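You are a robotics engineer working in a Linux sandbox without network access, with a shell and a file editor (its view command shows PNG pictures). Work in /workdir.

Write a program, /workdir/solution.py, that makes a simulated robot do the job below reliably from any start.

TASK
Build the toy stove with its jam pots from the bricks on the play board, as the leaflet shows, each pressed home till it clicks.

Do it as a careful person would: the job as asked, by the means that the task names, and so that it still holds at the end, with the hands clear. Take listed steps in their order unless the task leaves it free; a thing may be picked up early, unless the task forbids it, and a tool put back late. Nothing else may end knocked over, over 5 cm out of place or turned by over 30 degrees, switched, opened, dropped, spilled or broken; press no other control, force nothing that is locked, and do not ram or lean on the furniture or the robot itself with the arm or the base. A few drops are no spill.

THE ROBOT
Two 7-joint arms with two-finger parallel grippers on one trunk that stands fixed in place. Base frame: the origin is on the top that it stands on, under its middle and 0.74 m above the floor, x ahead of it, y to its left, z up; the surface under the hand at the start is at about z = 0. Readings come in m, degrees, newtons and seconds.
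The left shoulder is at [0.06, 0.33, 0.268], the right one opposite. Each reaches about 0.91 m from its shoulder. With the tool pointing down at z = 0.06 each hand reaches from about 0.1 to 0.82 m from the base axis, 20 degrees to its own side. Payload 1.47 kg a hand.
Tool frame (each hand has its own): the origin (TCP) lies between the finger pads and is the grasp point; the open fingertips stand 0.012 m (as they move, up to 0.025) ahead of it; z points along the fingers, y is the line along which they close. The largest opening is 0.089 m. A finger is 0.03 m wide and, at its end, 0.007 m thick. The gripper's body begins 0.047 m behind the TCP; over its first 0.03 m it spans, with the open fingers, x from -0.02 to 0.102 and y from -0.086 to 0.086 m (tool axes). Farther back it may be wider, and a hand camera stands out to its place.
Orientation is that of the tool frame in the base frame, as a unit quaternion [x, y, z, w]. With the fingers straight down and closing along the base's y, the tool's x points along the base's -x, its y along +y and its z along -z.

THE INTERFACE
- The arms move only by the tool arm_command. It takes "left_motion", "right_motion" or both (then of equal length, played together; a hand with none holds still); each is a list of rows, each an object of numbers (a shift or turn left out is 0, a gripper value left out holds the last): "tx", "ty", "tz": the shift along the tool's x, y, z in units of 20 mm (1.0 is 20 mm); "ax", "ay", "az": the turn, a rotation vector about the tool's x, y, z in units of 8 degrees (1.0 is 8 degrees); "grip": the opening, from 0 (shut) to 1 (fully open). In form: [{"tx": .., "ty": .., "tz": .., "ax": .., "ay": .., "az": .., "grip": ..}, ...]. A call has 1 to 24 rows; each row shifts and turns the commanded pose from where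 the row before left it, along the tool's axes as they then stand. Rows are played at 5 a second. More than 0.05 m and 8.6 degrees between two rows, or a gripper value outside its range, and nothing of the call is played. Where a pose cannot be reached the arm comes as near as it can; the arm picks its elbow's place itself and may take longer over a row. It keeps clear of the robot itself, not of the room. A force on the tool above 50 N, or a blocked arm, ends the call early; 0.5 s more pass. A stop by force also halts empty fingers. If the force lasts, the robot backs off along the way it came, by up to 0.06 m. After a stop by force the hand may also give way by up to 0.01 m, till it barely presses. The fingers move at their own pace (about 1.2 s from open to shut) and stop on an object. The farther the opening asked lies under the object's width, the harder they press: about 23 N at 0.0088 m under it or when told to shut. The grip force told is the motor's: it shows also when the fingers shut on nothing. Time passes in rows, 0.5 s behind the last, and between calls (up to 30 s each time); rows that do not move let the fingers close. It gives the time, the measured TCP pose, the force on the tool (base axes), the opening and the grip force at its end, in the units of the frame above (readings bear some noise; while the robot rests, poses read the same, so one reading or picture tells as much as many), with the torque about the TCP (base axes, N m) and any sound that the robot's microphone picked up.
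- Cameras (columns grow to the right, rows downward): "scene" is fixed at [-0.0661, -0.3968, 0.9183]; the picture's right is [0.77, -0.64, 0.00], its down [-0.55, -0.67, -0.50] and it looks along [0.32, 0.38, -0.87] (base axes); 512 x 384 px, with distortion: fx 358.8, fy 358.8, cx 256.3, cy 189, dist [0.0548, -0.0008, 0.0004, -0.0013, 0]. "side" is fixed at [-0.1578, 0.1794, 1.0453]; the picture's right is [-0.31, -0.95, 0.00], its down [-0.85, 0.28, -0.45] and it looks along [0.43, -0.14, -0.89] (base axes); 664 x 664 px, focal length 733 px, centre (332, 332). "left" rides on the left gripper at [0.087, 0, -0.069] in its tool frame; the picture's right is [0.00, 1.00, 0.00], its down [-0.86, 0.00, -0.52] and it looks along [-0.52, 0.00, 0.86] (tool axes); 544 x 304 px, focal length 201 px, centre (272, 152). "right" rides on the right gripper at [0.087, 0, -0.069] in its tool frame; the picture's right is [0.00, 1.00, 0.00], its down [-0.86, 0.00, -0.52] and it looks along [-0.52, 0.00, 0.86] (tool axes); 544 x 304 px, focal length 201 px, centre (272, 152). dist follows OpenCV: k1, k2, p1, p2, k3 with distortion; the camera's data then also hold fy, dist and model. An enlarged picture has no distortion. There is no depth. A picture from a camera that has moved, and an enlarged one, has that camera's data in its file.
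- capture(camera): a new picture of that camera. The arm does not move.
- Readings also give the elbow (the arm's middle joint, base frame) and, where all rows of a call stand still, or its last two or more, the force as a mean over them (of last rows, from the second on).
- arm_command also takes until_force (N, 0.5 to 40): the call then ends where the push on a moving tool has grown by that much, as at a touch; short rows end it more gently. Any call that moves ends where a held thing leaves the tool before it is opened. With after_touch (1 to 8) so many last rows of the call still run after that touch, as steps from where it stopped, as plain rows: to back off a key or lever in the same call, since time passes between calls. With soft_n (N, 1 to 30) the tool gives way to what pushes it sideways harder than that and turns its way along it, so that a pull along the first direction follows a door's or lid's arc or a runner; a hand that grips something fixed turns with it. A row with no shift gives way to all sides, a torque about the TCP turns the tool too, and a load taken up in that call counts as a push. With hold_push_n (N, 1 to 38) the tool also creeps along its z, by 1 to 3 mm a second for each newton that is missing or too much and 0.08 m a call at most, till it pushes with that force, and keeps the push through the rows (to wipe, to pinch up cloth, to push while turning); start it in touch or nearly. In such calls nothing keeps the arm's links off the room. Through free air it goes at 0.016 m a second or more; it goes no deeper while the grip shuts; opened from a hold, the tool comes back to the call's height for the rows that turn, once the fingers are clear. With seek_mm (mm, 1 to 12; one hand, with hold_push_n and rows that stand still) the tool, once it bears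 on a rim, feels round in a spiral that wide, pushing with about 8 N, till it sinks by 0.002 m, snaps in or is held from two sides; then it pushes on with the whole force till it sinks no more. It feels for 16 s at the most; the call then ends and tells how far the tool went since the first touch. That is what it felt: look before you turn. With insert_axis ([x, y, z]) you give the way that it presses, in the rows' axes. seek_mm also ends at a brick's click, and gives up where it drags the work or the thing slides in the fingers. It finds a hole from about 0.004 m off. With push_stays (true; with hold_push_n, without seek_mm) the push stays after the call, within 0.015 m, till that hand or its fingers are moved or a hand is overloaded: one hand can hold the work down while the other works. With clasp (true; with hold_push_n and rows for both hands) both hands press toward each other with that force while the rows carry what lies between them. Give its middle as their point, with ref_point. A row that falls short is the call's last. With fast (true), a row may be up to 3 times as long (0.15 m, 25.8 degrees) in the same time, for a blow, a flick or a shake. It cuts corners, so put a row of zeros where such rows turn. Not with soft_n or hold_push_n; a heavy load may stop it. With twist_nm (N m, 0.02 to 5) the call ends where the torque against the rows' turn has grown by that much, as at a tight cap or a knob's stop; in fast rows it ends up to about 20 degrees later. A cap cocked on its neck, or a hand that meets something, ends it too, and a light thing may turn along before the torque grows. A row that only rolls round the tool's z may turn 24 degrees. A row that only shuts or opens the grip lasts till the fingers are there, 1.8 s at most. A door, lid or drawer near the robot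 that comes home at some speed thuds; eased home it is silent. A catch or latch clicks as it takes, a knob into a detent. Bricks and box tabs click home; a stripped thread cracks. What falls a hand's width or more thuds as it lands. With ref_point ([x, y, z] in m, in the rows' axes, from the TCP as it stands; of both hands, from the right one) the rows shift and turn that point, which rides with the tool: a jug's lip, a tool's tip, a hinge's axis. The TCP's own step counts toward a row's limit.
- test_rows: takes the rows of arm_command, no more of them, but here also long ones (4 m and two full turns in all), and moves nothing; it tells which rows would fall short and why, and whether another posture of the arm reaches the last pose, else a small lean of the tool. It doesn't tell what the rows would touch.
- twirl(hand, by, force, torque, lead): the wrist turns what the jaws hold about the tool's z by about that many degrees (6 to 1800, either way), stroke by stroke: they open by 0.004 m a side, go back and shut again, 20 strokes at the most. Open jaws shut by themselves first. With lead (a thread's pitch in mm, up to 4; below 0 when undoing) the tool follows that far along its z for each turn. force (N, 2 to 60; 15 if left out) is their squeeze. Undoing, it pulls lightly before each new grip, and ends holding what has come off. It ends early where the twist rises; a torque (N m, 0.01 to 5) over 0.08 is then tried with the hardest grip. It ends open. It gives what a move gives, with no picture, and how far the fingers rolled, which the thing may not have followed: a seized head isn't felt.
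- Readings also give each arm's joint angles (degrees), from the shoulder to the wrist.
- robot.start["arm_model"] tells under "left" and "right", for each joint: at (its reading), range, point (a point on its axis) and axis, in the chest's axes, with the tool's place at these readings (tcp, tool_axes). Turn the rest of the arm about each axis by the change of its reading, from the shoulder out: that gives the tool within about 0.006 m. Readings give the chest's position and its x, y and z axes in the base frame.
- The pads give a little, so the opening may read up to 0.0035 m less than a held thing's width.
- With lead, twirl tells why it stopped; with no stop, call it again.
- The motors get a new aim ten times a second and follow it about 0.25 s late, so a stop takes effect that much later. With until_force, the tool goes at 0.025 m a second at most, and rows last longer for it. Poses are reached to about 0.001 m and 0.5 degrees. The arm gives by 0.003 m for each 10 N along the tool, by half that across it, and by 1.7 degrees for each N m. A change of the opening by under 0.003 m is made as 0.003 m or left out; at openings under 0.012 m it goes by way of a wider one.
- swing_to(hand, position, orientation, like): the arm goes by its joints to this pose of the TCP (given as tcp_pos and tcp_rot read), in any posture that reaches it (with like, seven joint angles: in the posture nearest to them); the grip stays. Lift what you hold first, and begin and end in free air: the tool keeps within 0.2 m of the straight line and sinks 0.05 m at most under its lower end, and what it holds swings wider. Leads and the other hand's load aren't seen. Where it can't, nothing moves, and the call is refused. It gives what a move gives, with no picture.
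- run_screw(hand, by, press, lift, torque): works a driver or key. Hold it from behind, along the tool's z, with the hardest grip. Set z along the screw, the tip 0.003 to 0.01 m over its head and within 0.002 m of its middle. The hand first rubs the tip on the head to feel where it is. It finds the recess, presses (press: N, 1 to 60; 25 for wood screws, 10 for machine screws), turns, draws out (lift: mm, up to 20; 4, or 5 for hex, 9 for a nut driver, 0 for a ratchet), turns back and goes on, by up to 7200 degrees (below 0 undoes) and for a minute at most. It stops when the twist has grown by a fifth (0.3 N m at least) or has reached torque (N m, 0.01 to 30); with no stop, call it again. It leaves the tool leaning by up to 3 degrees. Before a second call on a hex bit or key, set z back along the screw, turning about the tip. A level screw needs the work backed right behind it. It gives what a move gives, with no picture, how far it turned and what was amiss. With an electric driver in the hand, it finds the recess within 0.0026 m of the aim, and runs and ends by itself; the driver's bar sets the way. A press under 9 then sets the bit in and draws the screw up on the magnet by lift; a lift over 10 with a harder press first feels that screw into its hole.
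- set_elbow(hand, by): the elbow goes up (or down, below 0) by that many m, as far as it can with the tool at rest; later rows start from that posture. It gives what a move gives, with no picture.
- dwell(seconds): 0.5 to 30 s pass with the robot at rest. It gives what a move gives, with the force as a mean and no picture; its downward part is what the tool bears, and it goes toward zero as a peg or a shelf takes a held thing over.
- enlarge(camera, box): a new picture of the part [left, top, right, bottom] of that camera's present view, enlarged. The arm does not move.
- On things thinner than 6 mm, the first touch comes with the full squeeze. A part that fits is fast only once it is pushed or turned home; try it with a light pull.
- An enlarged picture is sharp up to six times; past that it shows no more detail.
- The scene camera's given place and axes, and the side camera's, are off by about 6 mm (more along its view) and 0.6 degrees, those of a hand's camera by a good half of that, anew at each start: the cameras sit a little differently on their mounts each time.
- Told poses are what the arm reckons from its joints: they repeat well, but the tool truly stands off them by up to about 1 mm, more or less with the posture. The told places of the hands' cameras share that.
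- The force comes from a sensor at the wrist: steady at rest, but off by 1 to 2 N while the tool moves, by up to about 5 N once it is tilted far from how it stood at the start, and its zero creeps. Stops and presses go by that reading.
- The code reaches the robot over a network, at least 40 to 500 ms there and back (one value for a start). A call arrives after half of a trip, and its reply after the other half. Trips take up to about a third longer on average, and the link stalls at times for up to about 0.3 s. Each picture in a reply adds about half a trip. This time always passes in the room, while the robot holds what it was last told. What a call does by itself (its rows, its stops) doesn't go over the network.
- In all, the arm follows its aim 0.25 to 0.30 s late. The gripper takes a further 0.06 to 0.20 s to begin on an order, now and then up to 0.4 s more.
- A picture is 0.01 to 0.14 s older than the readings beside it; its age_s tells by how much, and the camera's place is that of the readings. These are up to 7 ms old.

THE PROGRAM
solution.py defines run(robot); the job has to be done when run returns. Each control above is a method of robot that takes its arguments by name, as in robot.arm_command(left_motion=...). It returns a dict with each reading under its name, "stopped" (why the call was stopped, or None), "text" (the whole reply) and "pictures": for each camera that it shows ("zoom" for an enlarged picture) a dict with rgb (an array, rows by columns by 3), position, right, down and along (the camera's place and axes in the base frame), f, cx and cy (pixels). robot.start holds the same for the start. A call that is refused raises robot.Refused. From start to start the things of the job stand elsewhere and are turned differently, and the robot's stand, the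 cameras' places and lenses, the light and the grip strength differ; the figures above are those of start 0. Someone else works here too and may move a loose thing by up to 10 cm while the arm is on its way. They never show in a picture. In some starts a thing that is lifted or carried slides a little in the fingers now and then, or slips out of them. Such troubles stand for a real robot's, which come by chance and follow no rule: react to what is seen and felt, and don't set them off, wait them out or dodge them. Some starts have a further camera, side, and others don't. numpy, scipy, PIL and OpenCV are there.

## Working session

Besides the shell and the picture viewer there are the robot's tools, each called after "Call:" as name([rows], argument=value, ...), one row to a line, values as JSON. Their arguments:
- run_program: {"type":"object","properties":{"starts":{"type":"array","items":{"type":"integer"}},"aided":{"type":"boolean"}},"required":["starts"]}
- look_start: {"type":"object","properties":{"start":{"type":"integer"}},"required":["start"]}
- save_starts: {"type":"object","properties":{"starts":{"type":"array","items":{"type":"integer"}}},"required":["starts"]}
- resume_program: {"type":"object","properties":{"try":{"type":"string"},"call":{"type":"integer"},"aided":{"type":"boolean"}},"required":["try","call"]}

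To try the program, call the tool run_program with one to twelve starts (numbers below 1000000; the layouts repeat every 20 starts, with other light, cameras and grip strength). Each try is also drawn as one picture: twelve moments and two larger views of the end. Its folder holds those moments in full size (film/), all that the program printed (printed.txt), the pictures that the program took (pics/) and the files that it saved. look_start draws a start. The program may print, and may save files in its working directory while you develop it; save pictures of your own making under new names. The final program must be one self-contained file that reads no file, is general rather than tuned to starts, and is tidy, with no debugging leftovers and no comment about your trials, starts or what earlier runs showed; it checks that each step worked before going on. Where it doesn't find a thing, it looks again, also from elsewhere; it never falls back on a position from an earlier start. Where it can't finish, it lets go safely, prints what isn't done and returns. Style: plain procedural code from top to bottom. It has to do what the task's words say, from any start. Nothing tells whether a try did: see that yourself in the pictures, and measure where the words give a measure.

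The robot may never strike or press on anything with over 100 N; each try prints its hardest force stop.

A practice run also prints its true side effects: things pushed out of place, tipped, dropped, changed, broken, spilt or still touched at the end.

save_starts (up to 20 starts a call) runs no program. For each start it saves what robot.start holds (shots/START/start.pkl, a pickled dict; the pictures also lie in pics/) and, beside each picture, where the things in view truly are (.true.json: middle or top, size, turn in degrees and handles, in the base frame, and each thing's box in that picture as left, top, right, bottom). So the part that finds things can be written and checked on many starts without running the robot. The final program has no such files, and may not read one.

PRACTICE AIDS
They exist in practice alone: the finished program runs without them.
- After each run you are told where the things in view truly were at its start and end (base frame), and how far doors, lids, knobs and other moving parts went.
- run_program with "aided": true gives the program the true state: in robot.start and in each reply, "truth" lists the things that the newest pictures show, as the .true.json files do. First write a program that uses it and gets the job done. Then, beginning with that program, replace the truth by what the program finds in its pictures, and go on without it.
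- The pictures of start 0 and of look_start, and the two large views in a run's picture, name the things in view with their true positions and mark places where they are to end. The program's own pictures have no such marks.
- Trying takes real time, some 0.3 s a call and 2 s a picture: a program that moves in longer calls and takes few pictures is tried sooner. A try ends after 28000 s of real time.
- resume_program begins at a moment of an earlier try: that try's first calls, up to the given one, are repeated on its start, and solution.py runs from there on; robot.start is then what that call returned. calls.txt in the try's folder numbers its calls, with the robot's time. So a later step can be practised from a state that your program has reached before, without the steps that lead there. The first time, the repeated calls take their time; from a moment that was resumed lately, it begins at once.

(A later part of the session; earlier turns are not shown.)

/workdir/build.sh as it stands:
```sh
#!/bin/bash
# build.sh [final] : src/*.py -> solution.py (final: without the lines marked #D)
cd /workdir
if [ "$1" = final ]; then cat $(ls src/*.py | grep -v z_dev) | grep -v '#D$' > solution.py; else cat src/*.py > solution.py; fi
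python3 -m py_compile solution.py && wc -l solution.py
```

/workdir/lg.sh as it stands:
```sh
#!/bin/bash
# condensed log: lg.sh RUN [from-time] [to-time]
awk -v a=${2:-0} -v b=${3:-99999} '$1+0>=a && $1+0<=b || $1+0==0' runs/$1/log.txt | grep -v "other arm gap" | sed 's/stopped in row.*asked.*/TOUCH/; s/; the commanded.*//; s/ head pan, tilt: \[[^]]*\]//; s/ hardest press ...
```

```bash
cd /workdir && cat src/f_find.py
```

```text
# ---------------------------------------------------------------- finding the loose bricks

RANGE = 0.58
SURE = 0.6
SHADES = ["black", "grey", "white"]


def alone(shape):
    return [(shape, np.eye(4))]


def kinds_left(job):
    return [step[:2] for step in STEPS[len(job["model"]) - 1:]]


def kind_of(brick):
    return brick["colour"], brick["shape"]


def colour_of(job, view, shape, T, blockers):
    """Which of the colours that this shape is still wanted in the brick has (None if it has none of them), and how
    light its darkest parts are, which glare doesn't reach, against the ground round it, which shares its shadow."""
    size, inside, free = pixel_size(view, T[:3, 3]), silhouette(view, [body_solid(shape, T)]), silhouette(view, blockers) == 0
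    mask = (cv2.erode(inside, disc(0.001 / size)) > 0) & free
    around = (cv2.dilate(inside, disc(0.02 / size)) > cv2.dilate(inside, disc(0.004 / size))) & free
    if not mask.any() or not around.any():
        return None, 0
    board, table = job["tones"][view["hand"]]
    warmth, greenness, _ = (view["tone"][mask] - (board + table) / 2).T
    light = np.percentile(view["tone"][..., 2][mask], 3) - np.median(view["tone"][..., 2][around])
    job["tone log"] = np.round([*np.percentile(warmth, (50, 80)), np.median(greenness), light], 2)  #D
    if np.percentile(warmth, 80) > 0.56:
        likely = ["yellow", "orange", "red"]
    elif np.median(greenness) > 0.15:
        likely = []
    elif np.median(warmth) < -0.42 or np.median(greenness) < -0.15:
        likely = ["purple" if np.median(greenness) < 0.45 * np.median(warmth) else "blue"]
    else:
        likely = SHADES if light < -1.4 else SHADES[::-1]
    return next((colour for colour in likely if (colour, shape) in kinds_left(job)), None), light


def settle_shades(job, shape):
    """Once all black, grey and white bricks of a shape are found, tell them apart by comparing them."""
    wanted = sorted((colour for colour, other in kinds_left(job) if other == shape and colour in SHADES), key=SHADES.index)
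    known = [brick for brick in job["loose"] if brick["shape"] == shape and brick["colour"] in SHADES]
    if len(known) == len(wanted):
        for brick, colour in zip(sorted(known, key=lambda brick: brick["light"]), wanted):
            brick["colour"] = colour


def outline_misfit(view, bare, shape, T, others):
    """The share of a brick's upper face that shows bare ground, and the share just round the brick that doesn't."""
    size, (centre, half, is_round) = pixel_size(view, T[:3, 3]), body_solid(shape, T)
    inside, free = silhouette(view, solids_of(shape, T)), cv2.dilate(silhouette(view, others), disc(0.003 / size)) == 0
    axis = np.abs(T[2, :3]).argmax()
    lifted = pose(T[:3, axis] * np.sign(T[2, axis]) * 1.8 * half[axis]) @ centre
    upper = inside & silhouette(view, [(lifted, half, is_round)])
    within = (cv2.erode(upper, disc(0.0015 / size)) > 0) & free
    beyond = (cv2.dilate(inside, disc(0.008 / size)) > cv2.dilate(inside, disc(0.003 / size))) & free
    return (bare & within).sum() / (within.sum() + 1), (~bare & beyond).sum() / (beyond.sum() + 1)


def resting(shape, middle, floor, turn):
    """The brick in this orientation, lying on the floor with its middle over this point."""
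    depth = -apply(turn, surface_points(shape) - (0, 0, SHAPES[shape][2] / 2))[:, 2].min()
    return pose((*middle[:2], floor + depth)) @ turn @ pose((0, 0, -SHAPES[shape][2] / 2))


def upright_turns(shape):
    step = 15 if SHAPES[shape][0] < 3 else 6 if SHAPES[shape][0] < 6 else 4
    return [spin("z", yaw) for yaw in range(0, symmetry(shape), step)]


def fallen_turns(shape):
    sides = [spin("x", 90)] + ([spin("y", 90)] if shape in ("2x3 brick", "1x2 brick") else [])
    step = 10 if SHAPES[shape][0] < 6 else 5
    turns = [spin("z", yaw) @ side for side in sides for yaw in range(0, 360, step)]
    return turns + [turn @ spin("x", 180) for turn in upright_turns(shape)]


def ground_under(job, shape, T):
    """The height of a brick's lowest point, and that of the lowest ground under it and close round it."""
    points = apply(T, surface_points(shape))
    return points[:, 2].min(), cell_value(job["floor"], points + 0.5 * (points - points.mean(0))).min()


def grounded(job, view, shape, T):
    """The pose moved along the line of sight onto the table or the board, if it is about there."""
    if tilt_of(T) < 2.5:
        middle = middle_of(shape, T)
        T = level_pose(pose(middle - T[:3, 3]) @ T, middle[2] - SHAPES[shape][2] / 2)
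    lowest, floor = ground_under(job, shape, T)
    change = (BOARD if lowest > BOARD / 2 else floor) - lowest
    return nearer_and_farther(view, T, [change])[0] if -0.003 <= change <= 0.005 else T


def unexplained(view, shape, T, blockers):
    """The share of the clear edges within a brick's outline that its model doesn't have."""
    size = pixel_size(view, T[:3, 3])
    inside = cv2.erode(silhouette(view, [body_solid(shape, T)]), disc(0.001 / size)) > silhouette(view, blockers)
    pixels = project(view, apply(T, visible_edges(alone(shape), T, view["T"][:3, 3], (), 0.0006)[:, :3]))
    drawn = np.zeros(inside.shape, np.uint8)
    drawn[tuple(np.round(pixels[in_picture(view, pixels)]).astype(int).T[::-1])] = 1
    weight = view["strength"] ** 4 * inside
    return weight[cv2.dilate(drawn, disc(max(0.001 / size, 2))) == 0].sum() / (weight.sum() + 1e-9)


def buried(shape, T, others):
    """How far a brick would reach into the table (m), and the share of its body that would lie within other things."""
    centre, half, _ = body_solid(shape, T)
    points = apply(centre, 0.55 * half * np.array(list(product((-1, 0, 1), repeat=3))))
    return -apply(T, surface_points(shape))[:, 2].min(), in_solids(points, others).mean()


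def fitted(job, view, bare, shape, T, others):
    """A brick fitted from this pose, with its merit."""
    eye = view["T"][:3, 3]
    blockers = view["fingers"] + (model_solids(job) if share_hidden(job, shape, T, eye) > 0 else [])
    for _ in range(2):
        T, quality = refine([view], alone(shape), T, blockers, (T, (0.004, 0.004, 0.002, 0.15, 0.15, 0.15)), 0.0016)
    holes, spill = outline_misfit(view, bare, shape, T, others + view["fingers"])
    colour, light = colour_of(job, view, shape, T, view["fingers"])
    sunk, within = buried(shape, T, others)
    odd = unexplained(view, shape, T, view["fingers"])
    merit = quality - holes - 0.6 * spill - 0.4 * odd - (colour is None)
    merit -= 50 * max(sunk - 0.003, 0) + 2 * within + max(share_hidden(job, shape, T, eye) - 0.3, 0)
    return {"colour": colour, "light": light, "shape": shape, "T": grounded(job, view, shape, T),
            "tone": job.get("tone log"), "raw": T, "odd": odd,  #D
            "quality": quality, "holes": holes, "merit": merit}


def best_fit(job, view, bare, shape, guesses, reach, others, tries=1):
    found = search(view, alone(shape), guesses, reach, view["fingers"])[:tries]
    return max((fitted(job, view, bare, shape, T, others) for _, T in found), key=lambda fit: fit["merit"])


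def larger_fits(job, view, bare, fit, others):
    """Fits of the larger bricks of which an upright fit could be a part."""
    studs, T = stud_places(fit["shape"]), fit["T"]
    for shape in shapes_left(job):
        if 1 < len(studs) < len(stud_places(shape)) and tilt_of(T) < 30:
            guesses = [T @ pose(studs[0]) @ spin("z", turn) @ pose(-stud) for turn in (0, 90) for stud in stud_places(shape)]
            guesses = [nearer_and_farther(view, guess, [T[2, 3] - guess[2, 3]])[0] for guess in guesses]
            yield best_fit(job, view, bare, shape, guesses, 0.003, others)


def on_its_grid(job, view, bare, fit, others):
    """A fit, or a better one with the same rows of studs: a stud or more farther along, or of a larger brick."""
    while 0.1 < fit["merit"] < 0.7:
        _, ny, _, is_round = SHAPES[fit["shape"]]
        shifts = [] if is_round else [(PITCH, 0, 0), (-PITCH, 0, 0)] + [(0, PITCH, 0), (0, -PITCH, 0)] * (ny > 1)
        rivals = [fitted(job, view, bare, fit["shape"], fit["T"] @ pose(shift), others) for shift in shifts]
        rival = max([fit, *rivals, *larger_fits(job, view, bare, fit, others)], key=lambda fit: fit["merit"])
        if rival["merit"] < fit["merit"] + 0.03:
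            break
        fit = rival
    return fit


def solids_round(job, spot):
    """The robot's feet, the model, and the loose bricks but the one at this spot and doubtful ones near it."""
    here = [brick for brick in job["loose"]
            if norm(middle_of(brick["shape"], brick["T"])[:2] - spot[:2]) < (0.02 if brick["merit"] > SURE else 0.06)]
    return robot_solids(job, 0.006, 0.04) + [body_solid(shape, T) for shape, T in all_parts(job, here)]


def shapes_left(job):
    return [shape for shape in SHAPES if shape in [kind[1] for kind in kinds_left(job)]]


def turned_about(T, point, turn):
    return pose(point, turn) @ pose(-np.asarray(point)) @ T


def sides_of(shape):
    """Directions, some 14 degrees apart, from which a brick can be seen, but for those that show the same."""
    for latitude in np.radians(np.linspace(-90, 90, 13)):
        count = int(symmetry(shape) / 15 * np.cos(latitude) + 0.5) or 1
        for longitude in np.radians(np.arange(count) * symmetry(shape) / count):
            yield np.array([np.cos(longitude) * np.cos(latitude), np.sin(longitude) * np.cos(latitude), np.sin(latitude)])


def tumbled(job, view, edges, shape, spot, reach):
    """The best fit of a brick that may lie in any way near a spot. The search uses the view edges, which may be the
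    same view with all known edges left out."""
    eye, found = view["T"][:3, 3], []
    sight = (eye - spot) / norm(eye - spot)
    for side in sides_of(shape):
        T = pose(spot, Rotation.align_vectors(sight, side)[0].as_rotvec()) @ pose((0, 0, -SHAPES[shape][2] / 2))
        rows = visible_edges(alone(shape), T, eye, (), 0.0015)
        angles = np.arange(0, 2 * np.pi, min(0.0035 / half_size(shape).max(), 0.2))
        matches = [slide_search(edges, rows, turned_about(T, spot, sight * angle), reach) for angle in angles]
        found += [((score - 0.1) * np.sqrt(len(rows)), T) for score, T in sorted(matches, key=lambda match: -match[0])[:2]]
    fits, bare, others = [], bare_ground(job, view)[1], solids_round(job, spot)
    for _, T in sorted(found, key=lambda match: -match[0])[:10]:
        for size in (1, 0.5):
            T = search(edges, alone(shape), nearer_and_farther(view, T, size * np.arange(-3, 4) * 0.006), 0.003)[0][1]
            turns = np.radians(6 * size) * np.vstack([np.zeros(3), np.eye(3), -np.eye(3)])
            T = search(edges, alone(shape), [turned_about(T, middle_of(shape, T), turn) for turn in turns], 0.003)[0][1]
        fits.append(fitted(job, view, bare, shape, T, others))
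    return max(fits, key=lambda fit: fit["merit"])


def convincing(fit):
    return fit["merit"] > 0.42 and fit["quality"] > 0.5 and fit["holes"] < 0.25


def lost_shapes(job):
    return sorted({shape for _, shape in missing(job)}) if job["last seen"] is not None else []


def identify(job, view, spot, reach):
    """The brick that lies near a spot; None if no shape fits."""
    bare, floor = bare_ground(job, view)[1], float(cell_value(job["floor"], spot))
    shapes, others = shapes_left(job), solids_round(job, spot)

    def guesses(shape, turns):
        return [resting(shape, spot, floor, turn) for turn in turns]

    def leaning(fit):
        middle = middle_of(fit["shape"], fit["T"])
        level = pose(turn=turn_of(level_pose(fit["T"], 0)))
        return [resting(fit["shape"], middle, 0, pose(turn=np.radians(lean) * np.array([np.cos(way), np.sin(way), 0]))
                        @ level @ spin("z", yaw))
                for lean in (9, 18) for way in np.arange(8) * np.pi / 4 for yaw in (-6, 0, 6)]

    def ranked(fits):
        return sorted(fits, key=lambda fit: -fit["merit"])

    def upright(tries):
        return [best_fit(job, view, bare, shape, guesses(shape, upright_turns(shape)), reach, others, tries) for shape in shapes]

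    fits = ranked(upright(1))
    if fits[0]["merit"] < 0.65:
        fits = ranked(upright(3))
        fits = ranked([on_its_grid(job, view, bare, fit, others) for fit in fits[:2]] + fits[2:])
        fits = ranked(fits + [best_fit(job, view, bare, fit["shape"], leaning(fit), 0.012, others, 2) for fit in fits[:3]])
    if fits[0]["merit"] < 0.55:
        fits = ranked(fits + [best_fit(job, view, bare, shape, guesses(shape, fallen_turns(shape)), reach, others, 2)
                              for shape in shapes])
    if 0.1 < fits[0]["merit"] < 0.55:
        middle = middle_of(fits[0]["shape"], fits[0]["T"])
        fits = ranked(fits + [tumbled(job, view, view, shape, middle, 0.02) for shape in lost_shapes(job)[:2]])
    log(job, "  identify", np.round(spot * 1000), *["| %s m%.2f q%.2f h%.2f o%.2f t%.0f" % (f["shape"], f["merit"], f["quality"], f["holes"], f["odd"], tilt_of(f["T"])) for f in fits[:3]])  #D
    return fits[0] if convincing(fits[0]) else None


def remember(job, brick):
    """Enter a brick, in place of any that was thought to lie there."""
    middle, body = middle_of(brick["shape"], brick["T"]), [body_solid(brick["shape"], brick["T"])]
    job["loose"] = [other for other in job["loose"] if norm(middle_of(other["shape"], other["T"]) - middle) > 0.014
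                    and buried(other["shape"], other["T"], body)[1] < 0.3] + [brick]
    settle_shades(job, brick["shape"])
    log(job, "  found", brick["colour"], brick["shape"], fmt(brick["T"]), "raw z %.1f" % (1000 * brick.get("raw", brick["T"])[2, 3]), "m %.2f" % brick.get("merit", 0), brick.get("tone"))  #D


def forget(job, brick):
    job["loose"] = [other for other in job["loose"] if other is not brick]


def look_again(job, hand, brick):
    """Look closely at where a brick should lie. Gives the brick that does lie there, or None."""
    shape, spot = brick["shape"], middle_of(brick["shape"], brick["T"])
    view = look(job, hand, spot, 0.045 + 2 * half_size(shape).max())
    bare, others = bare_ground(job, view)[1], solids_round(job, spot)
    seen = best_fit(job, view, bare, shape, [brick["T"] @ spin("z", yaw) for yaw in (0, -4, 4)], 0.006, others)
    seen = on_its_grid(job, view, bare, seen, others)
    forget(job, brick)
    unmoved = seen["shape"] == shape and norm(middle_of(shape, seen["T"]) - spot) < 0.003
    if seen["merit"] < 0.55 and seen["quality"] < (0.68 if unmoved else 0.8):
        job["last seen"] = spot
        log(job, "  doubt m%.2f q%.2f" % (seen["merit"], seen["quality"]))  #D
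        other = identify(job, view, spot, 0.025)
        if seen["merit"] < 0.42 or (other and other["merit"] > seen["merit"] + 0.08):
            seen = other
    if seen:
        if seen["shape"] == shape and norm(middle_of(shape, seen["T"]) - spot) < 0.01:
            seen.update(colour=brick["colour"], light=brick.get("light", seen["light"]))
        remember(job, seen)
    return seen


def strange_edges(job, view, plate):
    """The view without the edges of the model, wherever that shows as it should, and of the known loose bricks."""
    rows = visible_edges(job["model"], plate, view["T"][:3, 3], view["fingers"], 0.0005)
    pixels, normals = project_edges(view, rows, plate)
    offsets, clear = edge_offsets(view, pixels, normals, 1.5)
    shown, size = in_picture(view, pixels), pixel_size(view, plate[:3, 3])
    cells = tuple(np.round(pixels[shown]).astype(int).T[::-1])
    drawn, borne_out = np.zeros((2, *view["size"][::-1]), np.float32)
    np.add.at(drawn, cells, 1)
    np.add.at(borne_out, cells, (clear * (np.abs(offsets) < 1.2))[shown])
    share = ndimage.gaussian_filter(borne_out, 0.003 / size) / (ndimage.gaussian_filter(drawn, 0.003 / size) + 1e-6)
    known = cv2.dilate(np.uint8((drawn > 0) & (share > 0.42)), disc(0.002 / size))
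    loose = [solid for brick in job["loose"] for solid in solids_of(brick["shape"], brick["T"])]
    known |= cv2.dilate(silhouette(view, loose + view["fingers"]), disc(0.003 / size))
    return dict(view, field=view["field"] * (known == 0)[..., None], clearness=view["clearness"] * (known == 0))


def look_over_model(job, hand):
    """Look for a lost brick on the model and close round it."""
    view = look(job, hand, np.array([*job["plate"][:2, 3], model_top(job) / 2]), 0.19)
    plate, _ = refine([view], job["model"], search(view, job["model"], [job["plate"]], 0.004, view["fingers"])[0][1],
                      view["fingers"], (job["plate"], (0.005, 0.005, 0.002, 0.02, 0.02, 0.05)))
    edges, size = strange_edges(job, view, plate), pixel_size(view, plate[:3, 3])
    near = cv2.dilate(silhouette(view, model_solids(job)), disc(0.015 / size))
    strangeness = ndimage.gaussian_filter(edges["clearness"] ** 3, 0.008 / size) * near
    points = np.vstack([apply(T, surface_points(shape)) for shape, T in built_parts(job)])
    for _ in range(2):
        pixel = np.array(np.unravel_index(strangeness.argmax(), strangeness.shape)[::-1])
        ray = [on_level(view, pixel, z) for z in np.arange(model_top(job) + 0.01, BOARD + 0.006, -0.003)]
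        spot = next((point for point in ray if norm(points - point).min() < 0.008), ray[-1])
        fits = [tumbled(job, view, edges, shape, spot, 0.025) for shape in lost_shapes(job)[:2]]
        log(job, "  on model", np.round(spot * 1000), "s %.3f" % strangeness.max(), *["| %s m%.2f q%.2f h%.2f o%.2f %s" % (f["shape"], f["merit"], f["quality"], f["holes"], f["odd"], fmt(f["T"])) for f in fits])  #D
        for fit in fits:
            if convincing(fit):
                remember(job, fit)
                return
        strangeness[norm(pixel_grid(view) - pixel) < 0.025 / size] = 0


def look_at_doubtful(job, hand, wide, bare):
    """Look again at the bricks in a whole view that seem to be gone or that weren't seen well before."""
    eye = wide["T"][:3, 3]
    for brick in job["loose"]:
        shape, T = brick["shape"], brick["T"]
        shown = norm(T[:2, 3] - eye[:2]) < eye[2] and in_picture(wide, project(wide, T[:3, 3]), 25)
        if shown and not hidden(T[None, :3, 3], eye, wide["fingers"] + model_solids(job)[1:])[0]:
            if outline_misfit(wide, bare, shape, T, wide["fingers"])[0] > 0.4 or (brick["merit"] <= SURE and tilt_of(T) < 30):
                log(job, "  gone?", kind_of(brick), "m %.2f" % brick["merit"])  #D
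                look_again(job, hand, brick)


def look_at_new(job, hand, wide, seen, free):
    """Look closely at the small patches of a whole view that are neither bare nor known. A brick that the picture's
    edge or a finger cuts off stays doubtful."""
    eye, pixels = wide["T"][:3, 3], project(wide, np.dstack([CELLS, np.full(seen.shape, BOARD / 2)]))
    cut_off = ~in_picture(wide, pixels, 5) | (sample(cv2.dilate(silhouette(wide, wide["fingers"]), disc(9)), pixels) > 0)
    large = cv2.dilate(cv2.morphologyEx(np.uint8(~free), cv2.MORPH_OPEN, disc(0.042 / CELL)), disc(0.01 / CELL))
    near = (norm(CELLS - eye[:2]) < 1.3 * eye[2]) & (norm(CELLS - job["centre"]) < RANGE)
    new = seen & ~free & (large == 0) & near
    job["cleared"] |= free & near
    for _ in range(30):
        known = cv2.dilate(silhouette(wide, [solid for part in all_parts(job) for solid in solids_of(*part)]), disc(3))
        new &= sample(known, pixels) == 0
        labels, count = ndimage.label(cv2.morphologyEx(np.uint8(new), cv2.MORPH_OPEN, np.ones((3, 3))))
        if not count:
            break
        patch = labels == 1 + np.bincount(labels.ravel())[1:].argmax()
        spot, brick, before = on_level(wide, pixels[patch].mean(0), 0.014), None, len(job["loose"])
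        if not (patch & cut_off).any():
            brick = identify(job, look(job, hand, spot, 0.13), spot, 0.012 + 0.3 * np.ptp(CELLS[patch], axis=0).max())
        if brick:
            if (ndimage.binary_dilation(patch, iterations=6, mask=~free) & cut_off).any():
                brick["merit"] = min(brick["merit"], SURE)
            remember(job, brick)
        if len(job["loose"]) <= before or patch.sum() * CELL ** 2 < 0.002:
            new &= ~patch


def glance(job, hand):
    """Take a whole view, and bring the map and the list of bricks up to date."""
    wide = look(job, hand)
    bare, seen, free = map_view(job, wide)
    update_room(job)
    look_at_doubtful(job, hand, wide, bare)
    look_at_new(job, hand, wide, seen, free)
    eye, plate = wide["T"][:3, 3], job["plate"][:3, 3]
    if lost_shapes(job) and norm((plate - eye)[:2]) < 0.7 * eye[2] and in_picture(wide, project(wide, plate), 50):
        look_over_model(job, hand)
    update_room(job)
    for brick in job["loose"]:
        lowest, floor = ground_under(job, brick["shape"], brick["T"])
        brick["T"] = above(brick["T"], max(floor - lowest, 0))


def missing(job):
    """The kinds of brick that are still to be built in but whose place isn't known."""
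    wanted = kinds_left(job)
    for brick in job["loose"]:
        if kind_of(brick) in wanted:
            wanted.remove(kind_of(brick))
    return wanted


def in_sight(job, hand, tool, points):
    """Which points on the table this hand's camera would see well from a pose, with the fingers open."""
    lens = dict(job["lens"][hand], T=tool @ job["mount"][hand])
    eye = lens["T"][:3, 3]
    solids = robot_solids(job, 0.015) + [body_solid(shape, T) for shape, T in built_parts(job)[1::3]]
    solids += [(T, half + 0.004, False) for T, half, _ in finger_solids(tool, OPENING)]
    seen = in_picture(lens, project(lens, points), 25) & (norm(points[:, :2] - eye[:2]) < 1.1 * eye[2])
    seen[seen] = ~hidden(points[seen], eye, solids)
    return seen


def hunt(job, found):
    """Look from one place after another until found() is true: each time from where most is in sight of the
    ground that hasn't been seen bare yet, above all near the place where a brick was seen last."""
    if found():
        return True
    cells = CELLS[::4, ::4].reshape(-1, 2)
    cells = cells[(norm(cells - job["centre"]) < RANGE) & (cell_value(job["room"], cells) > 0.01)]
    on_model = over_plate(job, cells)
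    points, views = np.column_stack([cells, np.where(on_model, model_top(job), 0.01)]), []
    for hand, x, y, yaw in product(HANDS, (0.1, 0.2, 0.3, 0.4), np.arange(-1, 5) * 0.12, range(0, 360, 45)):
        tool = downward((x, job["centre"][1] + HANDS[hand] * y, LOOKOUT), yaw)
        if effort(job, hand, tool) < 2 and gap_to_tall_things(job, tool, gripper_boxes(OPENING, OPENING)) > 0.03:
            views.append((hand, tool, in_sight(job, hand, tool, points)))
    likely = np.ones(len(cells))
    if job["last seen"] is not None:
        likely += 100 * np.exp(-(norm(cells - job["last seen"][:2]) / 0.1) ** 2)
    for _ in range(min(16, len(views))):
        open_ground = ~job["cleared"] & (cv2.dilate(np.uint8(footprints(job)), disc(3)) == 0)
        weights = likely * (cell_value(open_ground, cells) | on_model)
        worth = [weights[seen].sum() / (3 + effort(job, hand, tool) + (hand != job["busy"])) for hand, tool, seen in views]
        hand, tool, seen = views.pop(int(np.argmax(worth)))
        likely[seen] *= 0.5
        take_turn(job, hand)
        if travel(job, hand, tool, OPENING):
            glance(job, hand)
        if found():
            return True
    return False
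```

```bash
cd /workdir && grep -n "found blue" runs/035_start48/log.txt | cut -c1-140; ls runs | grep -E "start(8|28)$"; for r in $(ls runs | grep -E "start(8|28)$"); do echo $r; grep "found blue" runs/$r/log.txt | cut -c1-120 | head; done; ls runs/035_start48
```

```text
53:  48.9   found blue round brick [122.3 172.2   0. ] [ 0.   0.  30.9] raw z -1.8 m 0.81 [-1.15 -0.6  -0.12 -1.92]
59:  48.9   found blue round brick [ 17.7 228.3   0. ] [ 0.   0.  46.8] raw z -1.9 m 0.77 [-0.85 -0.62 -0.14 -1.96]
646: 684.1   found blue round brick [123.3 173.4   0. ] [ 0.   0.  30.8] raw z -0.4 m 0.85 [-0.89 -0.72 -0.17 -1.94]
737: 786.6   found blue round brick [ 19.  230.8   0. ] [ 0.   0.  46.6] raw z -0.3 m 0.81 [-0.79 -0.65 -0.17 -1.53]
825: 821.3   found blue round brick [ 29.4 221.4   0. ] [ 0.   0.  46.7] raw z -0.3 m 0.82 [-0.81 -0.64 -0.17 -1.62]
834: 836.1   found blue round brick [ 29.1 220.9   0. ] [ 0.   0.  46.8] raw z -0.3 m 0.80 [-0.74 -0.58 -0.16 -1.5 ]
851: 857.6   found blue round brick [333.3 122.8   6. ] [  0.    0.  150.7] raw z 5.8 m 0.84 [-0.95 -0.88 -0.13 -1.69]
856: 865.8   found blue round brick [333.5 123.    6. ] [  0.    0.  150.8] raw z 5.4 m 0.84 [-1.01 -0.88 -0.14 -1.65]
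009_start8
011_start8
013_start8
014_start8
015_start8
031_start28
009_start8
  31.7   found blue round brick [123.  176.   -1.2] [ 0.5 -0.1 30.7] [-1.52 -1.25 -0.46 -0.14 -0.11 -0.05 -1.24 -0.95 -0
  31.7   found blue round brick [ 17.9 233.5  -1.3] [ 0.5 -0.1 46.5] [-1.47 -0.88 -0.53 -0.15 -0.12 -0.07 -1.44 -1.17 -0
011_start8
  35.2   found blue round brick [124.2 173.8   0. ] [ 0.   0.  30.6] raw z -2.1 m 0.81 [-1.52 -1.24 -0.47 -0.15 -0.11 -0
  35.2   found blue round brick [ 19.8 230.7   0. ] [ 0.   0.  46.5] raw z -1.8 m 0.81 [-1.44 -0.87 -0.53 -0.15 -0.13 -0
013_start8
  33.8   found blue round brick [ 19.5 231.3   0. ] [ 0.   0.  46.5] raw z -1.4 m 0.79 [-0.87 -0.52 -0.13 -1.06]
  51.1   found blue round brick [123.8 174.1   0. ] [ 0.   0.  30.5] raw z -0.7 m 0.79 [-1.13 -0.31 -0.12 -0.93]
014_start8
015_start8
  36.6   found blue round brick [ 19.6 230.9   0. ] [ 0.   0.  46.6] raw z -1.7 m 0.80 [-0.86 -0.52 -0.13 -1.05]
  54.8   found blue round brick [123.9 173.9   0. ] [ 0.   0.  30.5] raw z -0.8 m 0.79 [-1.14 -0.31 -0.12 -0.92]
 632.8   found blue round brick [123.6 173.8   0. ] [ 0.   0.  30.6] raw z 0.0 m 0.71 [-0.85 -0.69 -0.18 -1.04]
 710.0   found blue round brick [ 19.4 230.9   0. ] [ 0.   0.  46.6] raw z 0.2 m 0.61 [-0.81 -0.57 -0.19 -1.13]
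 729.2   found blue round brick [365.2  59.8   5.8] [  -0.1   -0.3 -150.1] raw z 5.8 m 0.00 None
 729.2   found blue round brick [365.7  60.    6. ] [   0.     0.  -150.2] raw z 5.6 m 0.86 [-1.14 -0.94 -0.11 -1.05]
 736.6   found blue round brick [365.4  60.    6. ] [   0.     0.  -150.3] raw z 5.6 m 0.76 [-1.14 -0.84 -0.14 -0.79]
031_start28
  43.3   found blue round brick [ 19.3 230.8   0. ] [ 0.   0.  46.6] raw z -2.1 m 0.81 [-0.85 -0.59 -0.16 -2.01]
  75.1   found blue round brick [122.9 174.2   0. ] [ 0.   0.  30.4] raw z -0.2 m 0.83 [-1.12 -0.39 -0.14 -1.94]
 605.8   found blue round brick [123.  173.8   0. ] [ 0.   0.  30.3] raw z -0.5 m 0.86 [-0.86 -0.65 -0.17 -2.01]
 693.0   found blue round brick [ 20.3 229.9   0. ] [ 0.   0.  46.3] raw z -0.6 m 0.87 [-1.   -0.78 -0.16 -1.55]
 714.4   found blue round brick [ 32.7 218.4   0. ] [ 0.   0.  46.7] raw z -0.8 m 0.88 [-1.01 -0.76 -0.16 -1.57]
 728.0   found blue round brick [ 30.9 219.4   0. ] [ 0.   0.  46.8] raw z -0.2 m 0.82 [-0.75 -0.58 -0.17 -1.48]
 746.6   found blue round brick [366.5 123.4   6. ] [  0.    0.  148.8] raw z 5.9 m 0.83 [-1.04 -0.97 -0.13 -1.81]
 753.5   found blue round brick [367.2 123.9   6. ] [  0.    0.  148.6] raw z 5.7 m 0.81 [-0.93 -0.8  -0.17 -1.82]
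calls.txt
film
film.png
job.pkl
job01.pkl
job02.pkl
job03.pkl
job04.pkl
job05.pkl
job06.pkl
job07.pkl
job08.pkl
job09.pkl
job10.pkl
job11.pkl
job12.pkl
job13.pkl
job14.pkl
job15.pkl
job16.pkl
log.txt
pics
printed.txt
solution.py
views
```

```bash
cd /workdir && ./build.sh final && cp solution.py /tmp/final.py && ./build.sh && awk 'length > 120 {print FILENAME": "FNR": "length}' /tmp/final.py | wc -l; awk 'length > 120 {print FNR": "length": "$0}' /tmp/final.py; cat chk.py
```

```text
2245 solution.py
2328 solution.py
32
435: 121:     return hidden(apply(T, visible_edges([(shape, np.eye(4))], T, eye, (), 0.003)[:, :3]), eye, model_solids(job)).mean()
526: 123:     job["side room"] = {hand: (side * (table - job["shoulder"][hand][1])).max(initial=0.2) for hand, side in HANDS.items()}
600: 123:     return 40 * max(0.25 - radius, 0) + 3 * max(radius - 0.42, 0) + max(roll - 115, 0) / 25 + 30 * max(0.16 - from_post, 0)
691: 122:     shoulder, elbow = np.array([*job["shoulder"][other], job["shoulder height"]]), np.array(job["read"][other + "_elbow"])
727: 125:     return clear_of_other_arm(job, hand, [start] + poses) and reachable(job, hand, poses) and follow(job, hand, poses, width)
1060: 126:     size, inside, free = pixel_size(view, T[:3, 3]), silhouette(view, [body_solid(shape, T)]), silhouette(view, blockers) == 0
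1081: 123:     wanted = sorted((colour for colour, other in kinds_left(job) if other == shape and colour in SHADES), key=SHADES.index)
1178: 125:             guesses = [T @ pose(studs[0]) @ spin("z", turn) @ pose(-stud) for turn in (0, 90) for stud in stud_places(shape)]
1216: 122:             yield np.array([np.cos(longitude) * np.cos(latitude), np.sin(longitude) * np.cos(latitude), np.sin(latitude)])
1229: 123:         found += [((score - 0.1) * np.sqrt(len(rows)), T) for score, T in sorted(matches, key=lambda match: -match[0])[:2]]
1267: 129:         return [best_fit(job, view, bare, shape, guesses(shape, upright_turns(shape)), reach, others, tries) for shape in shapes]
1273: 123:         fits = ranked(fits + [best_fit(job, view, bare, fit["shape"], leaning(fit), 0.012, others, 2) for fit in fits[:3]])
1361: 126:             if outline_misfit(wide, bare, shape, T, wide["fingers"])[0] > 0.4 or (brick["merit"] <= SURE and tilt_of(T) < 30):
1369: 121:     cut_off = ~in_picture(wide, pixels, 5) | (sample(cv2.dilate(silhouette(wide, wide["fingers"]), disc(9)), pixels) > 0)
1447: 123:         worth = [weights[seen].sum() / (3 + effort(job, hand, tool) + (hand != job["busy"])) for hand, tool, seen in views]
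1539: 126:         holds += by_cost((cost + shortfall(gap_to_points(inverse(hold["H"]), boxes_round(hold), points), 0.0018, 0.004), hold)
1540: 124:                          for cost, hold in holds_on(shape, [frame], [pitch], np.arange(-3, 4) * 0.0025))[:3 if pitch else 6]
1549: 121:     failures = [inverse(tried) @ tool for by, tried in job["tried"] if by == hand and norm((tried - tool)[:3, 3]) < 0.03]
1564: 122:     cost = shortfall(min(gap_to_tall_things(job, T, boxes) for T in (tool, tool @ pose((0, 0, -APPROACH)))), 0.003, 0.025)
1607: 122:     """The tool's poses, each with its cost, that stand a held brick on a floor at the origin, or let it fall a little."""
1684: 123:         onward = direct_plan(job, step, [brick], holds[:8]) if tilt_of(brick["T"]) < 30 else relay_plan(job, [brick], True)
1698: 122:              for yaw, pitch, aside, height in product(range(0, 360, 30), (0, -15, 15), np.arange(-2, 3) * 0.008, heights)]
1828: 124:     command(job, hand, [{}] * 5, hold_push_n=force, insert_axis=[float(v) for v in -tool_pose(job, hand)[2, :3]], **options)
1897: 123:     goal = seating_pose(job["plate"] @ seat @ pose(0.002 * away_from_neighbours(job, step) + (0, 0, HOVER)), hold, placing)
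1939: 122:     return has_clicked(job) or (holding(job, hand, hold) and (on_its_studs(job, hand, step) or not comes_away(job, hand)))
1953: 126:         options.append((effort(job, hand, tool) + 10 * share_hidden(job, shape, T, (tool @ job["mount"][hand])[:3, 3]), tool))
2000: 122:     """By how much a step's brick stands above its seat, seen from here or from a better place; None if it isn't there."""
2017: 123:     look_again(job, hand, {"colour": step[0], "shape": step[1], "T": above(job["plate"] @ seat_of(step), proud or STUD_H)})
2098: 149:            "shoulder height": start["chest position"][2], "shoulder": {}, "roll sense": {}, "mount": {}, "lens": {}, "correction": {}, "parking": {},
2099: 128:            "cleared": np.zeros(CELLS.shape[:2], bool), "clicks": 0, "given up": 0, "busy": None, "tried": [], "last seen": None}
2161: 124:     return [brick for brick in job["loose"] if kind_of(brick) != step[:2] and norm(places - brick["T"][:2, 3]).min() < 0.08]
2201: 129:             shove(job, min(bricks_for(job, step) if holds else job["loose"], key=lambda brick: norm((brick["T"] - seat)[:3, 3])))
from dev import *
import os
TR=json.load(open('truth.json'))
NM={'two-by-three brick':'2x3 brick','three-by-three building plate':'3x3 plate','one-by-six brick':'1x6 brick','one-by-two brick':'1x2 brick'}
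for run in sys.argv[1:]:
    s=int(run.split('start')[1])%20
    if not os.path.exists(run+'/job.pkl'): print(run,'NO JOB'); continue
    j=pickle.load(open(run+'/job.pkl','rb')); out=[]; worst=0
    for t in TR[str(s)][1:]:
        w=t['name'].replace('dark ','').split(' ',1); sh=NM.get(w[1],w[1])
        if w[0]=='red' and sh=='round brick': sh='small round brick'
        c=[(norm(middle_of(b['shape'],b['T'])[:2]-t['centre'][:2]),b) for b in j['loose']]
        d,b=min(c,key=lambda x:x[0])
        if d>0.005 or b['colour']!=w[0] or b['shape']!=sh or abs(tilt_of(b['T'])-t['tilt'])>4: out.append((t['name'],t['centre'],t['tilt'],'->',round(d*1000),b['colour'],b['shape'],round(tilt_of(b['T']))))
        else: worst=max(worst,d)
    print(run[5:],len(j['loose']),'missing',missing(j),'worst %.1f'%(worst*1000),'min merit %.2f'%min(b['merit'] for b in j['loose']),*out)
```

```bash
cd /workdir && cat dev.py | head -40; cat simplan.py; W=200 ./lg.sh 031_start28 680 750 | cut -c1-190 | head -70
```

```text
import json,glob,numpy as np,cv2,time,sys,re
for _f in sorted(glob.glob('/workdir/src/*.py')): exec(compile(open(_f).read(),_f,'exec'))
def loadpic(f):
    p=json.load(open(f[:-4]+'.json')); p={k:(np.array(v) if isinstance(v,list) else v) for k,v in p.items()}
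    p['rgb']=cv2.imread(f)[...,::-1].copy(); return p
def draw(view,parts,T,blockers=(),k=2,img=None,col=(0,255,255)):
    if img is None: img=cv2.resize(np.clip(view['rgb']*1.4,0,255).astype('u1')[...,::-1],None,fx=k,fy=k,interpolation=cv2.INTER_CUBIC)
    rows=visible_edges(parts,T,view['T'][:3,3],blockers,max(0.0008,2*pixel_size(view,T[:3,3])))
    px,_=project_edges(view,rows,T)
    for p in ((px+0.5)*k-0.5): cv2.circle(img,(int(round(p[0])),int(round(p[1]))),0 if k<2 else 1,col,-1)
    return img
def grid(ims,cols,out='/workdir/v/a.png'):
    h=max(i.shape[0] for i in ims); w=max(i.shape[1] for i in ims)
    W=np.zeros((h*((len(ims)+cols-1)//cols),w*cols,3),'u1')
    for n,i in enumerate(ims): W[h*(n//cols):h*(n//cols)+i.shape[0],w*(n%cols):w*(n%cols)+i.shape[1]]=i
    cv2.imwrite(out,W)
def fmt(T):
    return '%s rv %s'%(np.round(T[:3,3]*1000,2),np.round(Rotation.from_matrix(T[:3,:3]).as_euler('xyz',degrees=True),2))
np.set_printoptions(suppress=True,linewidth=200)
import pickle
def loadview(run,n):
    d=pickle.load(open(f'/workdir/runs/{run}/views/{n:03d}.pkl','rb'))
    T=d['told']
    pic={'rgb':d['rgb'],'position':T[:3,3],'right':T[:3,0],'down':T[:3,1],'along':T[:3,2],'f':d['f'],'cx':d['centre'][0]+0.5,'cy':d['centre'][1]+0.5}
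    v=make_view(pic,inverse(T)@d['T']); v['fingers']=d['fingers']; v['hand']=d['hand']
    return v,d['job']
def log(job,*a):
    if VERBOSE: print(*a)
VERBOSE=True
def bgr(v,g=1.3): return np.clip(v['rgb']*g,0,255).astype('u1')[...,::-1].copy()
def heat(x,a,b): return cv2.applyColorMap(np.clip((x-a)/(b-a)*255,0,255).astype('u1'),cv2.COLORMAP_TURBO)
from dev import *
import dev
dev.VERBOSE=False
def desc(job,plan):
    y,lean=yaw_and_lean(plan['tool'])
    return '%s c%.1f at %s lean %.0f roll %.0f r %.2f'%(plan['hand'][0],plan['cost'],np.round(plan['tool'][:2,3],2),np.degrees(norm(lean)),wrist_roll(job,plan['hand'],plan['tool']),norm(wrist_offset(job,plan['hand'],plan['tool'])))
full='-v' in sys.argv
for run in [a for a in sys.argv[1:] if a!='-v']:
    job=pickle.load(open(run+'/job.pkl','rb')); t0=time.time(); job.setdefault('shoulder height',0.268); update_room(job); print(run,job['side room'])
    for step in STEPS:
        job['tried']=[]
        for k in range(6):
            bricks=[b for b in job['loose'] if (b['colour'],b['shape'])==step[:2]]
            t=time.time(); holds=seat_holds(job,step,bricks)
            plan=choose_plan(job,step,holds,k==0)
            if plan and plan['placing'] is not None:
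                job['busy']=plan['hand']
                G=plan['placing']
                if full or plan['cost']>6.5: print('  ',step[:2],desc(job,plan),'| holds',len(holds),'place',np.round(G[:3,3]*1000,1),'yaw %.0f'%yaw_and_lean(G)[0],'%.1fs'%(time.time()-t))
                forget(job,plan['brick']); break
            if not plan: print('  ',step[:2],'NO PLAN',len(holds),[fmt(b['T']) for b in bricks]); forget(job,bricks[0]); break
            job['busy']=plan['hand']; forget(job,plan['brick'])
            hold=dict(plan['hold'],colour=step[0]); t1=time.time()
            rest=resting_plan(job,plan['hand'],hold,step,holds)
            if not rest: print('  ',step[:2],'NO REST',desc(job,plan)); break
            T=rest['tool']@hold['H']
            print('  ',step[:2],'RELAY',desc(job,plan),'->',fmt(T),'c%.1f'%rest['cost'],'%.1fs %.1fs'%(t1-t,time.time()-t1))
            T=pose((0,0,-apply(T,surface_points(step[1]))[:,2].min()+cell_value(job['floor'],T[:3,3])))@T
            job['loose'].append({'colour':step[0],'shape':step[1],'T':T})
        job['model'].append((step[1],seat_of(step)))
    print('   time %.1f'%(time.time()-t0))
 681.4 > r 22 [ 306. -311.7 250.7] yaw -180.0 lean 0.2 F [0.5, 0.6, 0.0] w 39.3 0
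 681.4 elbow [-0.12 -0.277 0.499] off 0.068 room 0.508
 682.6 lifted [-0.121 -0.328 0.505] off 0.016 [ 0. -48. 3. 151. 2. 76. 2.]
 682.6 no way to [ -4.4 205.7 84.8] [-180. 24. -133.4]
 682.6 plan left RELAY blue cost 8.43 tool [ 9.5 227.9 30.2] [-180. 35. -163.4] H [ 9. -0. 30.6] [-160.7 -29.8 144.8]
 682.6 no way to [-23.5 218.1 79.3] [-180. 35. -163.4]
 682.6 plan right RELAY blue cost 8.48 tool [ 28.2 222.3 27.8] [180. -55. 136.6] H [-15.7 0. 26. ] [125. 0. 90.]
 691.9 > r 24 [ 71.9 181.1 96.7] yaw -43.3 lean 55.2 F [1.3, -0.9, 2.0] w 39.3 0
 693.0 > r 2 [ 64. 188.9 61.7] yaw -43.4 lean 55.1 F [1.6, -0.2, 2.2] w 39.3 0
 693.0 elbow [ 0.117 -0.183 0.52 ] off 0.018 room 0.602
 693.0 picture 103 right zoom 3.4
 693.0 found blue round brick [ 20.3 229.9 0. ] [ 0. 0. 46.3] raw z -0.6 m 0.87 [-1. -0.78 -0.16 -1.55]
 693.0 again [ 0. -1.3 0. ] [ 0. 0. -0.3]
 694.4 > r 2 [ 52.4 198.8 50.8] yaw -43.7 lean 54.8 F [1.6, -0.5, 2.1] w 39.3 0
 697.1 > r 10 {'until_force': 6} [ 30.3 221. 28.1] yaw -43.5 lean 55.2 F [1.3, -0.2, 2.4] w 39.3 0
 698.6 > r 1 [ 29.4 220.9 28.2] yaw -44.0 lean 55.2 F [1.5, -0.4, 2.3] w 31.7 28
 699.7 > r 2 [ 36.7 214.6 57.7] yaw -44.0 lean 55.1 F [1.5, -0.4, 2.0] w 31.7 28
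 700.7 > r 3 [ 42.9 208.9 85.6] yaw -43.7 lean 55.0 F [1.6, -0.4, 2.3] w 31.7 28 right hand out of reach, approached as far as the arm can: row 1 (row 1: the arm would meet the other arm; sh
 700.7 picture 104 right zoom 3.0
 700.7 hold [ 0.5 0.7 -0.9] [ 0.8 -0.4 0.9] q 0.87 H [-15.8 -0. 28.1] [125.6 -0.5 89.4]
 700.7 test_rows: right hand would fall short: row 1.. (row 1: the arm would meet the other arm; short by 0.08 m and 0.0 degrees; another posture of the arm reaches the last pose)
 700.7 test_rows: right hand would fall short: row 1.. (row 1: the arm would meet the other arm; short by 0.08 m and 0.0 degrees; another posture of the arm reaches the last pose)
 700.7 test_rows: right hand would fall short: row 1.. (row 1: the arm would meet the other arm; short by 0.11 m and 0.0 degrees; another posture of the arm reaches the last pose)
 700.7 no way to [366.1 -17.6 60.2] [-179.7 -54.4 89.8]
 700.7 picture 105 right zoom 3.1
 700.7 hold [-0.1 0.2 -0.2] [-0. -0.2 -0.1] q 0.86 H [-15.9 -0.2 28.3] [125.6 -0.2 89.3]
 700.7 test_rows: right hand would fall short: row 1.. (row 1: the arm would meet the other arm; short by 0.08 m and 0.0 degrees; another posture of the arm reaches the last pose)
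 700.7 test_rows: right hand would fall short: row 1.. (row 1: the arm would meet the other arm; short by 0.08 m and 0.0 degrees; another posture of the arm reaches the last pose)
 700.7 test_rows: right hand would fall short: row 1.. (row 1: the arm would meet the other arm; short by 0.11 m and 0.0 degrees; another posture of the arm reaches the last pose)
 700.7 no way to [391.5 15.9 60.4] [-179.3 -54.4 59.6]
 700.7 picture 106 right zoom 3.1
 700.7 hold [-0.2 0. -0.1] [0. 0.4 0. ] q 0.88 H [-15.9 -0.3 28.4] [125.6 -0.5 89.6]
 700.7 test_rows: right hand would fall short: row 1.. (row 1: the arm would meet the other arm; short by 0.049 m and 0.0 degrees; another posture of the arm reaches the last pose)
 700.7 test_rows: right hand would fall short: row 1.. (row 1: the arm would meet the other arm; short by 0.08 m and 0.0 degrees; another posture of the arm reaches the last pose)
 700.7 test_rows: right hand would fall short: row 1.. (row 1: the arm would meet the other arm; short by 0.08 m and 0.0 degrees; another posture of the arm reaches the last pose)
 700.7 no way to [366.3 46.2 60.5] [-179.9 -54.4 90. ]
 700.7 picture 107 right zoom 3.1
 700.7 hold [ 0.1 -0. 0. ] [-0. -0.1 0. ] q 0.88 H [-15.9 -0.3 28.4] [125.6 -0.4 89.5]
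 700.7 test_rows: right hand would fall short: row 1.. (row 1: the arm would meet the other arm; short by 0.08 m and 0.0 degrees; another posture of the arm reaches the last pose)
 700.7 test_rows: right hand would fall short: row 1.. (row 1: the arm would meet the other arm; short by 0.08 m and 0.0 degrees; another posture of the arm reaches the last pose)
 700.7 test_rows: right hand would fall short: row 1.. (row 1: the arm would meet the other arm; short by 0.11 m and 0.0 degrees; another posture of the arm reaches the last pose)
 700.7 no way to [418.3 -43.2 60.5] [-179.7 -54.4 29.8]
 700.7 picture 108 right zoom 3.1
 700.7 hold [-0. -0. 0.] [-0. 0.1 -0. ] q 0.89 H [-15.9 -0.3 28.3] [125.6 -0.5 89.5]
 700.7 test_rows: right hand would fall short: row 1.. (row 1: the arm would meet the other arm; short by 0.049 m and 0.0 degrees; another posture of the arm reaches the last pose)
 700.7 test_rows: right hand would fall short: row 1.. (row 1: the arm would meet the other arm; short by 0.049 m and 0.0 degrees; another posture of the arm reaches the last pose)
 700.7 test_rows: right hand would fall short: row 1.. (row 1: the arm would meet the other arm; short by 0.08 m and 0.0 degrees; another posture of the arm reaches the last pose)
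 700.7 no way to [423.4 47.9 60.4] [-179.8 -54.4 59.9]
 700.7 picture 109 right zoom 3.1
 700.7 hold [ 0. 0. -0.] [-0. -0. -0.] q 0.88 H [-16. -0.3 28.4] [125.6 -0.4 89.5]
 700.7 test_rows: right hand would fall short: row 1.. (row 1: the arm would meet the other arm; short by 0.08 m and 0.0 degrees; another posture of the arm reaches the last pose)
 700.7 test_rows: right hand would fall short: row 1.. (row 1: the arm would meet the other arm; short by 0.08 m and 0.0 degrees; another posture of the arm reaches the last pose)
 700.7 test_rows: right hand would fall short: row 1.. (row 1: the arm would meet the other arm; short by 0.11 m and 0.0 degrees; another posture of the arm reaches the last pose)
 700.7 no way to [366.4 -81.8 60.5] [-179.7 -54.4 89.9]
 700.7 test_rows: right hand would fall short: row 1.. (row 1: the arm would meet the other arm; short by 0.049 m and 0.0 degrees; another posture of the arm reaches the last pose)
 700.7 test_rows: right hand would fall short: row 1.. (row 1: the arm would meet the other arm; short by 0.049 m and 0.0 degrees; another posture of the arm reaches the last pose)
 700.7 test_rows: right hand would fall short: row 1.. (row 1: the arm would meet the other arm; short by 0.08 m and 0.0 degrees; another posture of the arm reaches the last pose)
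 700.7 no way to [ 306. -312. 250.] [180. 0. 0.1]
 711.8 > r 21 {'until_force': 6} [ 42.3 210.2 28.2] yaw -43.7 lean 55.0 F [1.9, -0.7, 2.8] w 31.7 28 TOUCH
 713.1 > r 1 [ 42.1 209.1 28.3] yaw -43.7 lean 55.0 F [1.4, -0.2, 2.2] w 39.5 0
 714.4 > r 3 [ 77.8 175. 62.8] yaw -43.7 lean 55.0 F [1.4, -0.1, 2.2] w 39.5 0
 714.4 picture 110 right zoom 3.5
 714.4 found blue round brick [ 32.7 218.4 0. ] [ 0. 0. 46.7] raw z -0.8 m 0.88 [-1.01 -0.76 -0.16 -1.57]
 714.4 plan left RELAY blue cost 6.47 tool [ 40.1 211.4 30.2] [180. 35. -43.3] H [ 9. 0. 30.6] [145. -0. -90.]
 721.9 > r 24 [ 300.3 -290.7 245.7] yaw -173.5 lean 2.1 F [0.3, 0.2, 0.2] w 39.5 0
 723.0 > r 2 [ 305.5 -311.8 250.4] yaw -179.5 lean 0.2 F [0.3, 0.3, 0.2] w 39.5 0
 723.0 elbow [-0.121 -0.328 0.504] off 0.016 room 0.457
 726.9 > l 15 [ 64.7 188.5 79.9] yaw 136.6 lean 34.9 F [0.1, -0.3, -0.3] w 39.5 0
 726.9 elbow [-0.031 0.357 0.55 ] off 0.074 room 0.212
 728.0 lifted [-0.013 0.365 0.554] off 0.054 [ 42. -24. 27. 166. 24. 72. 6.]
```

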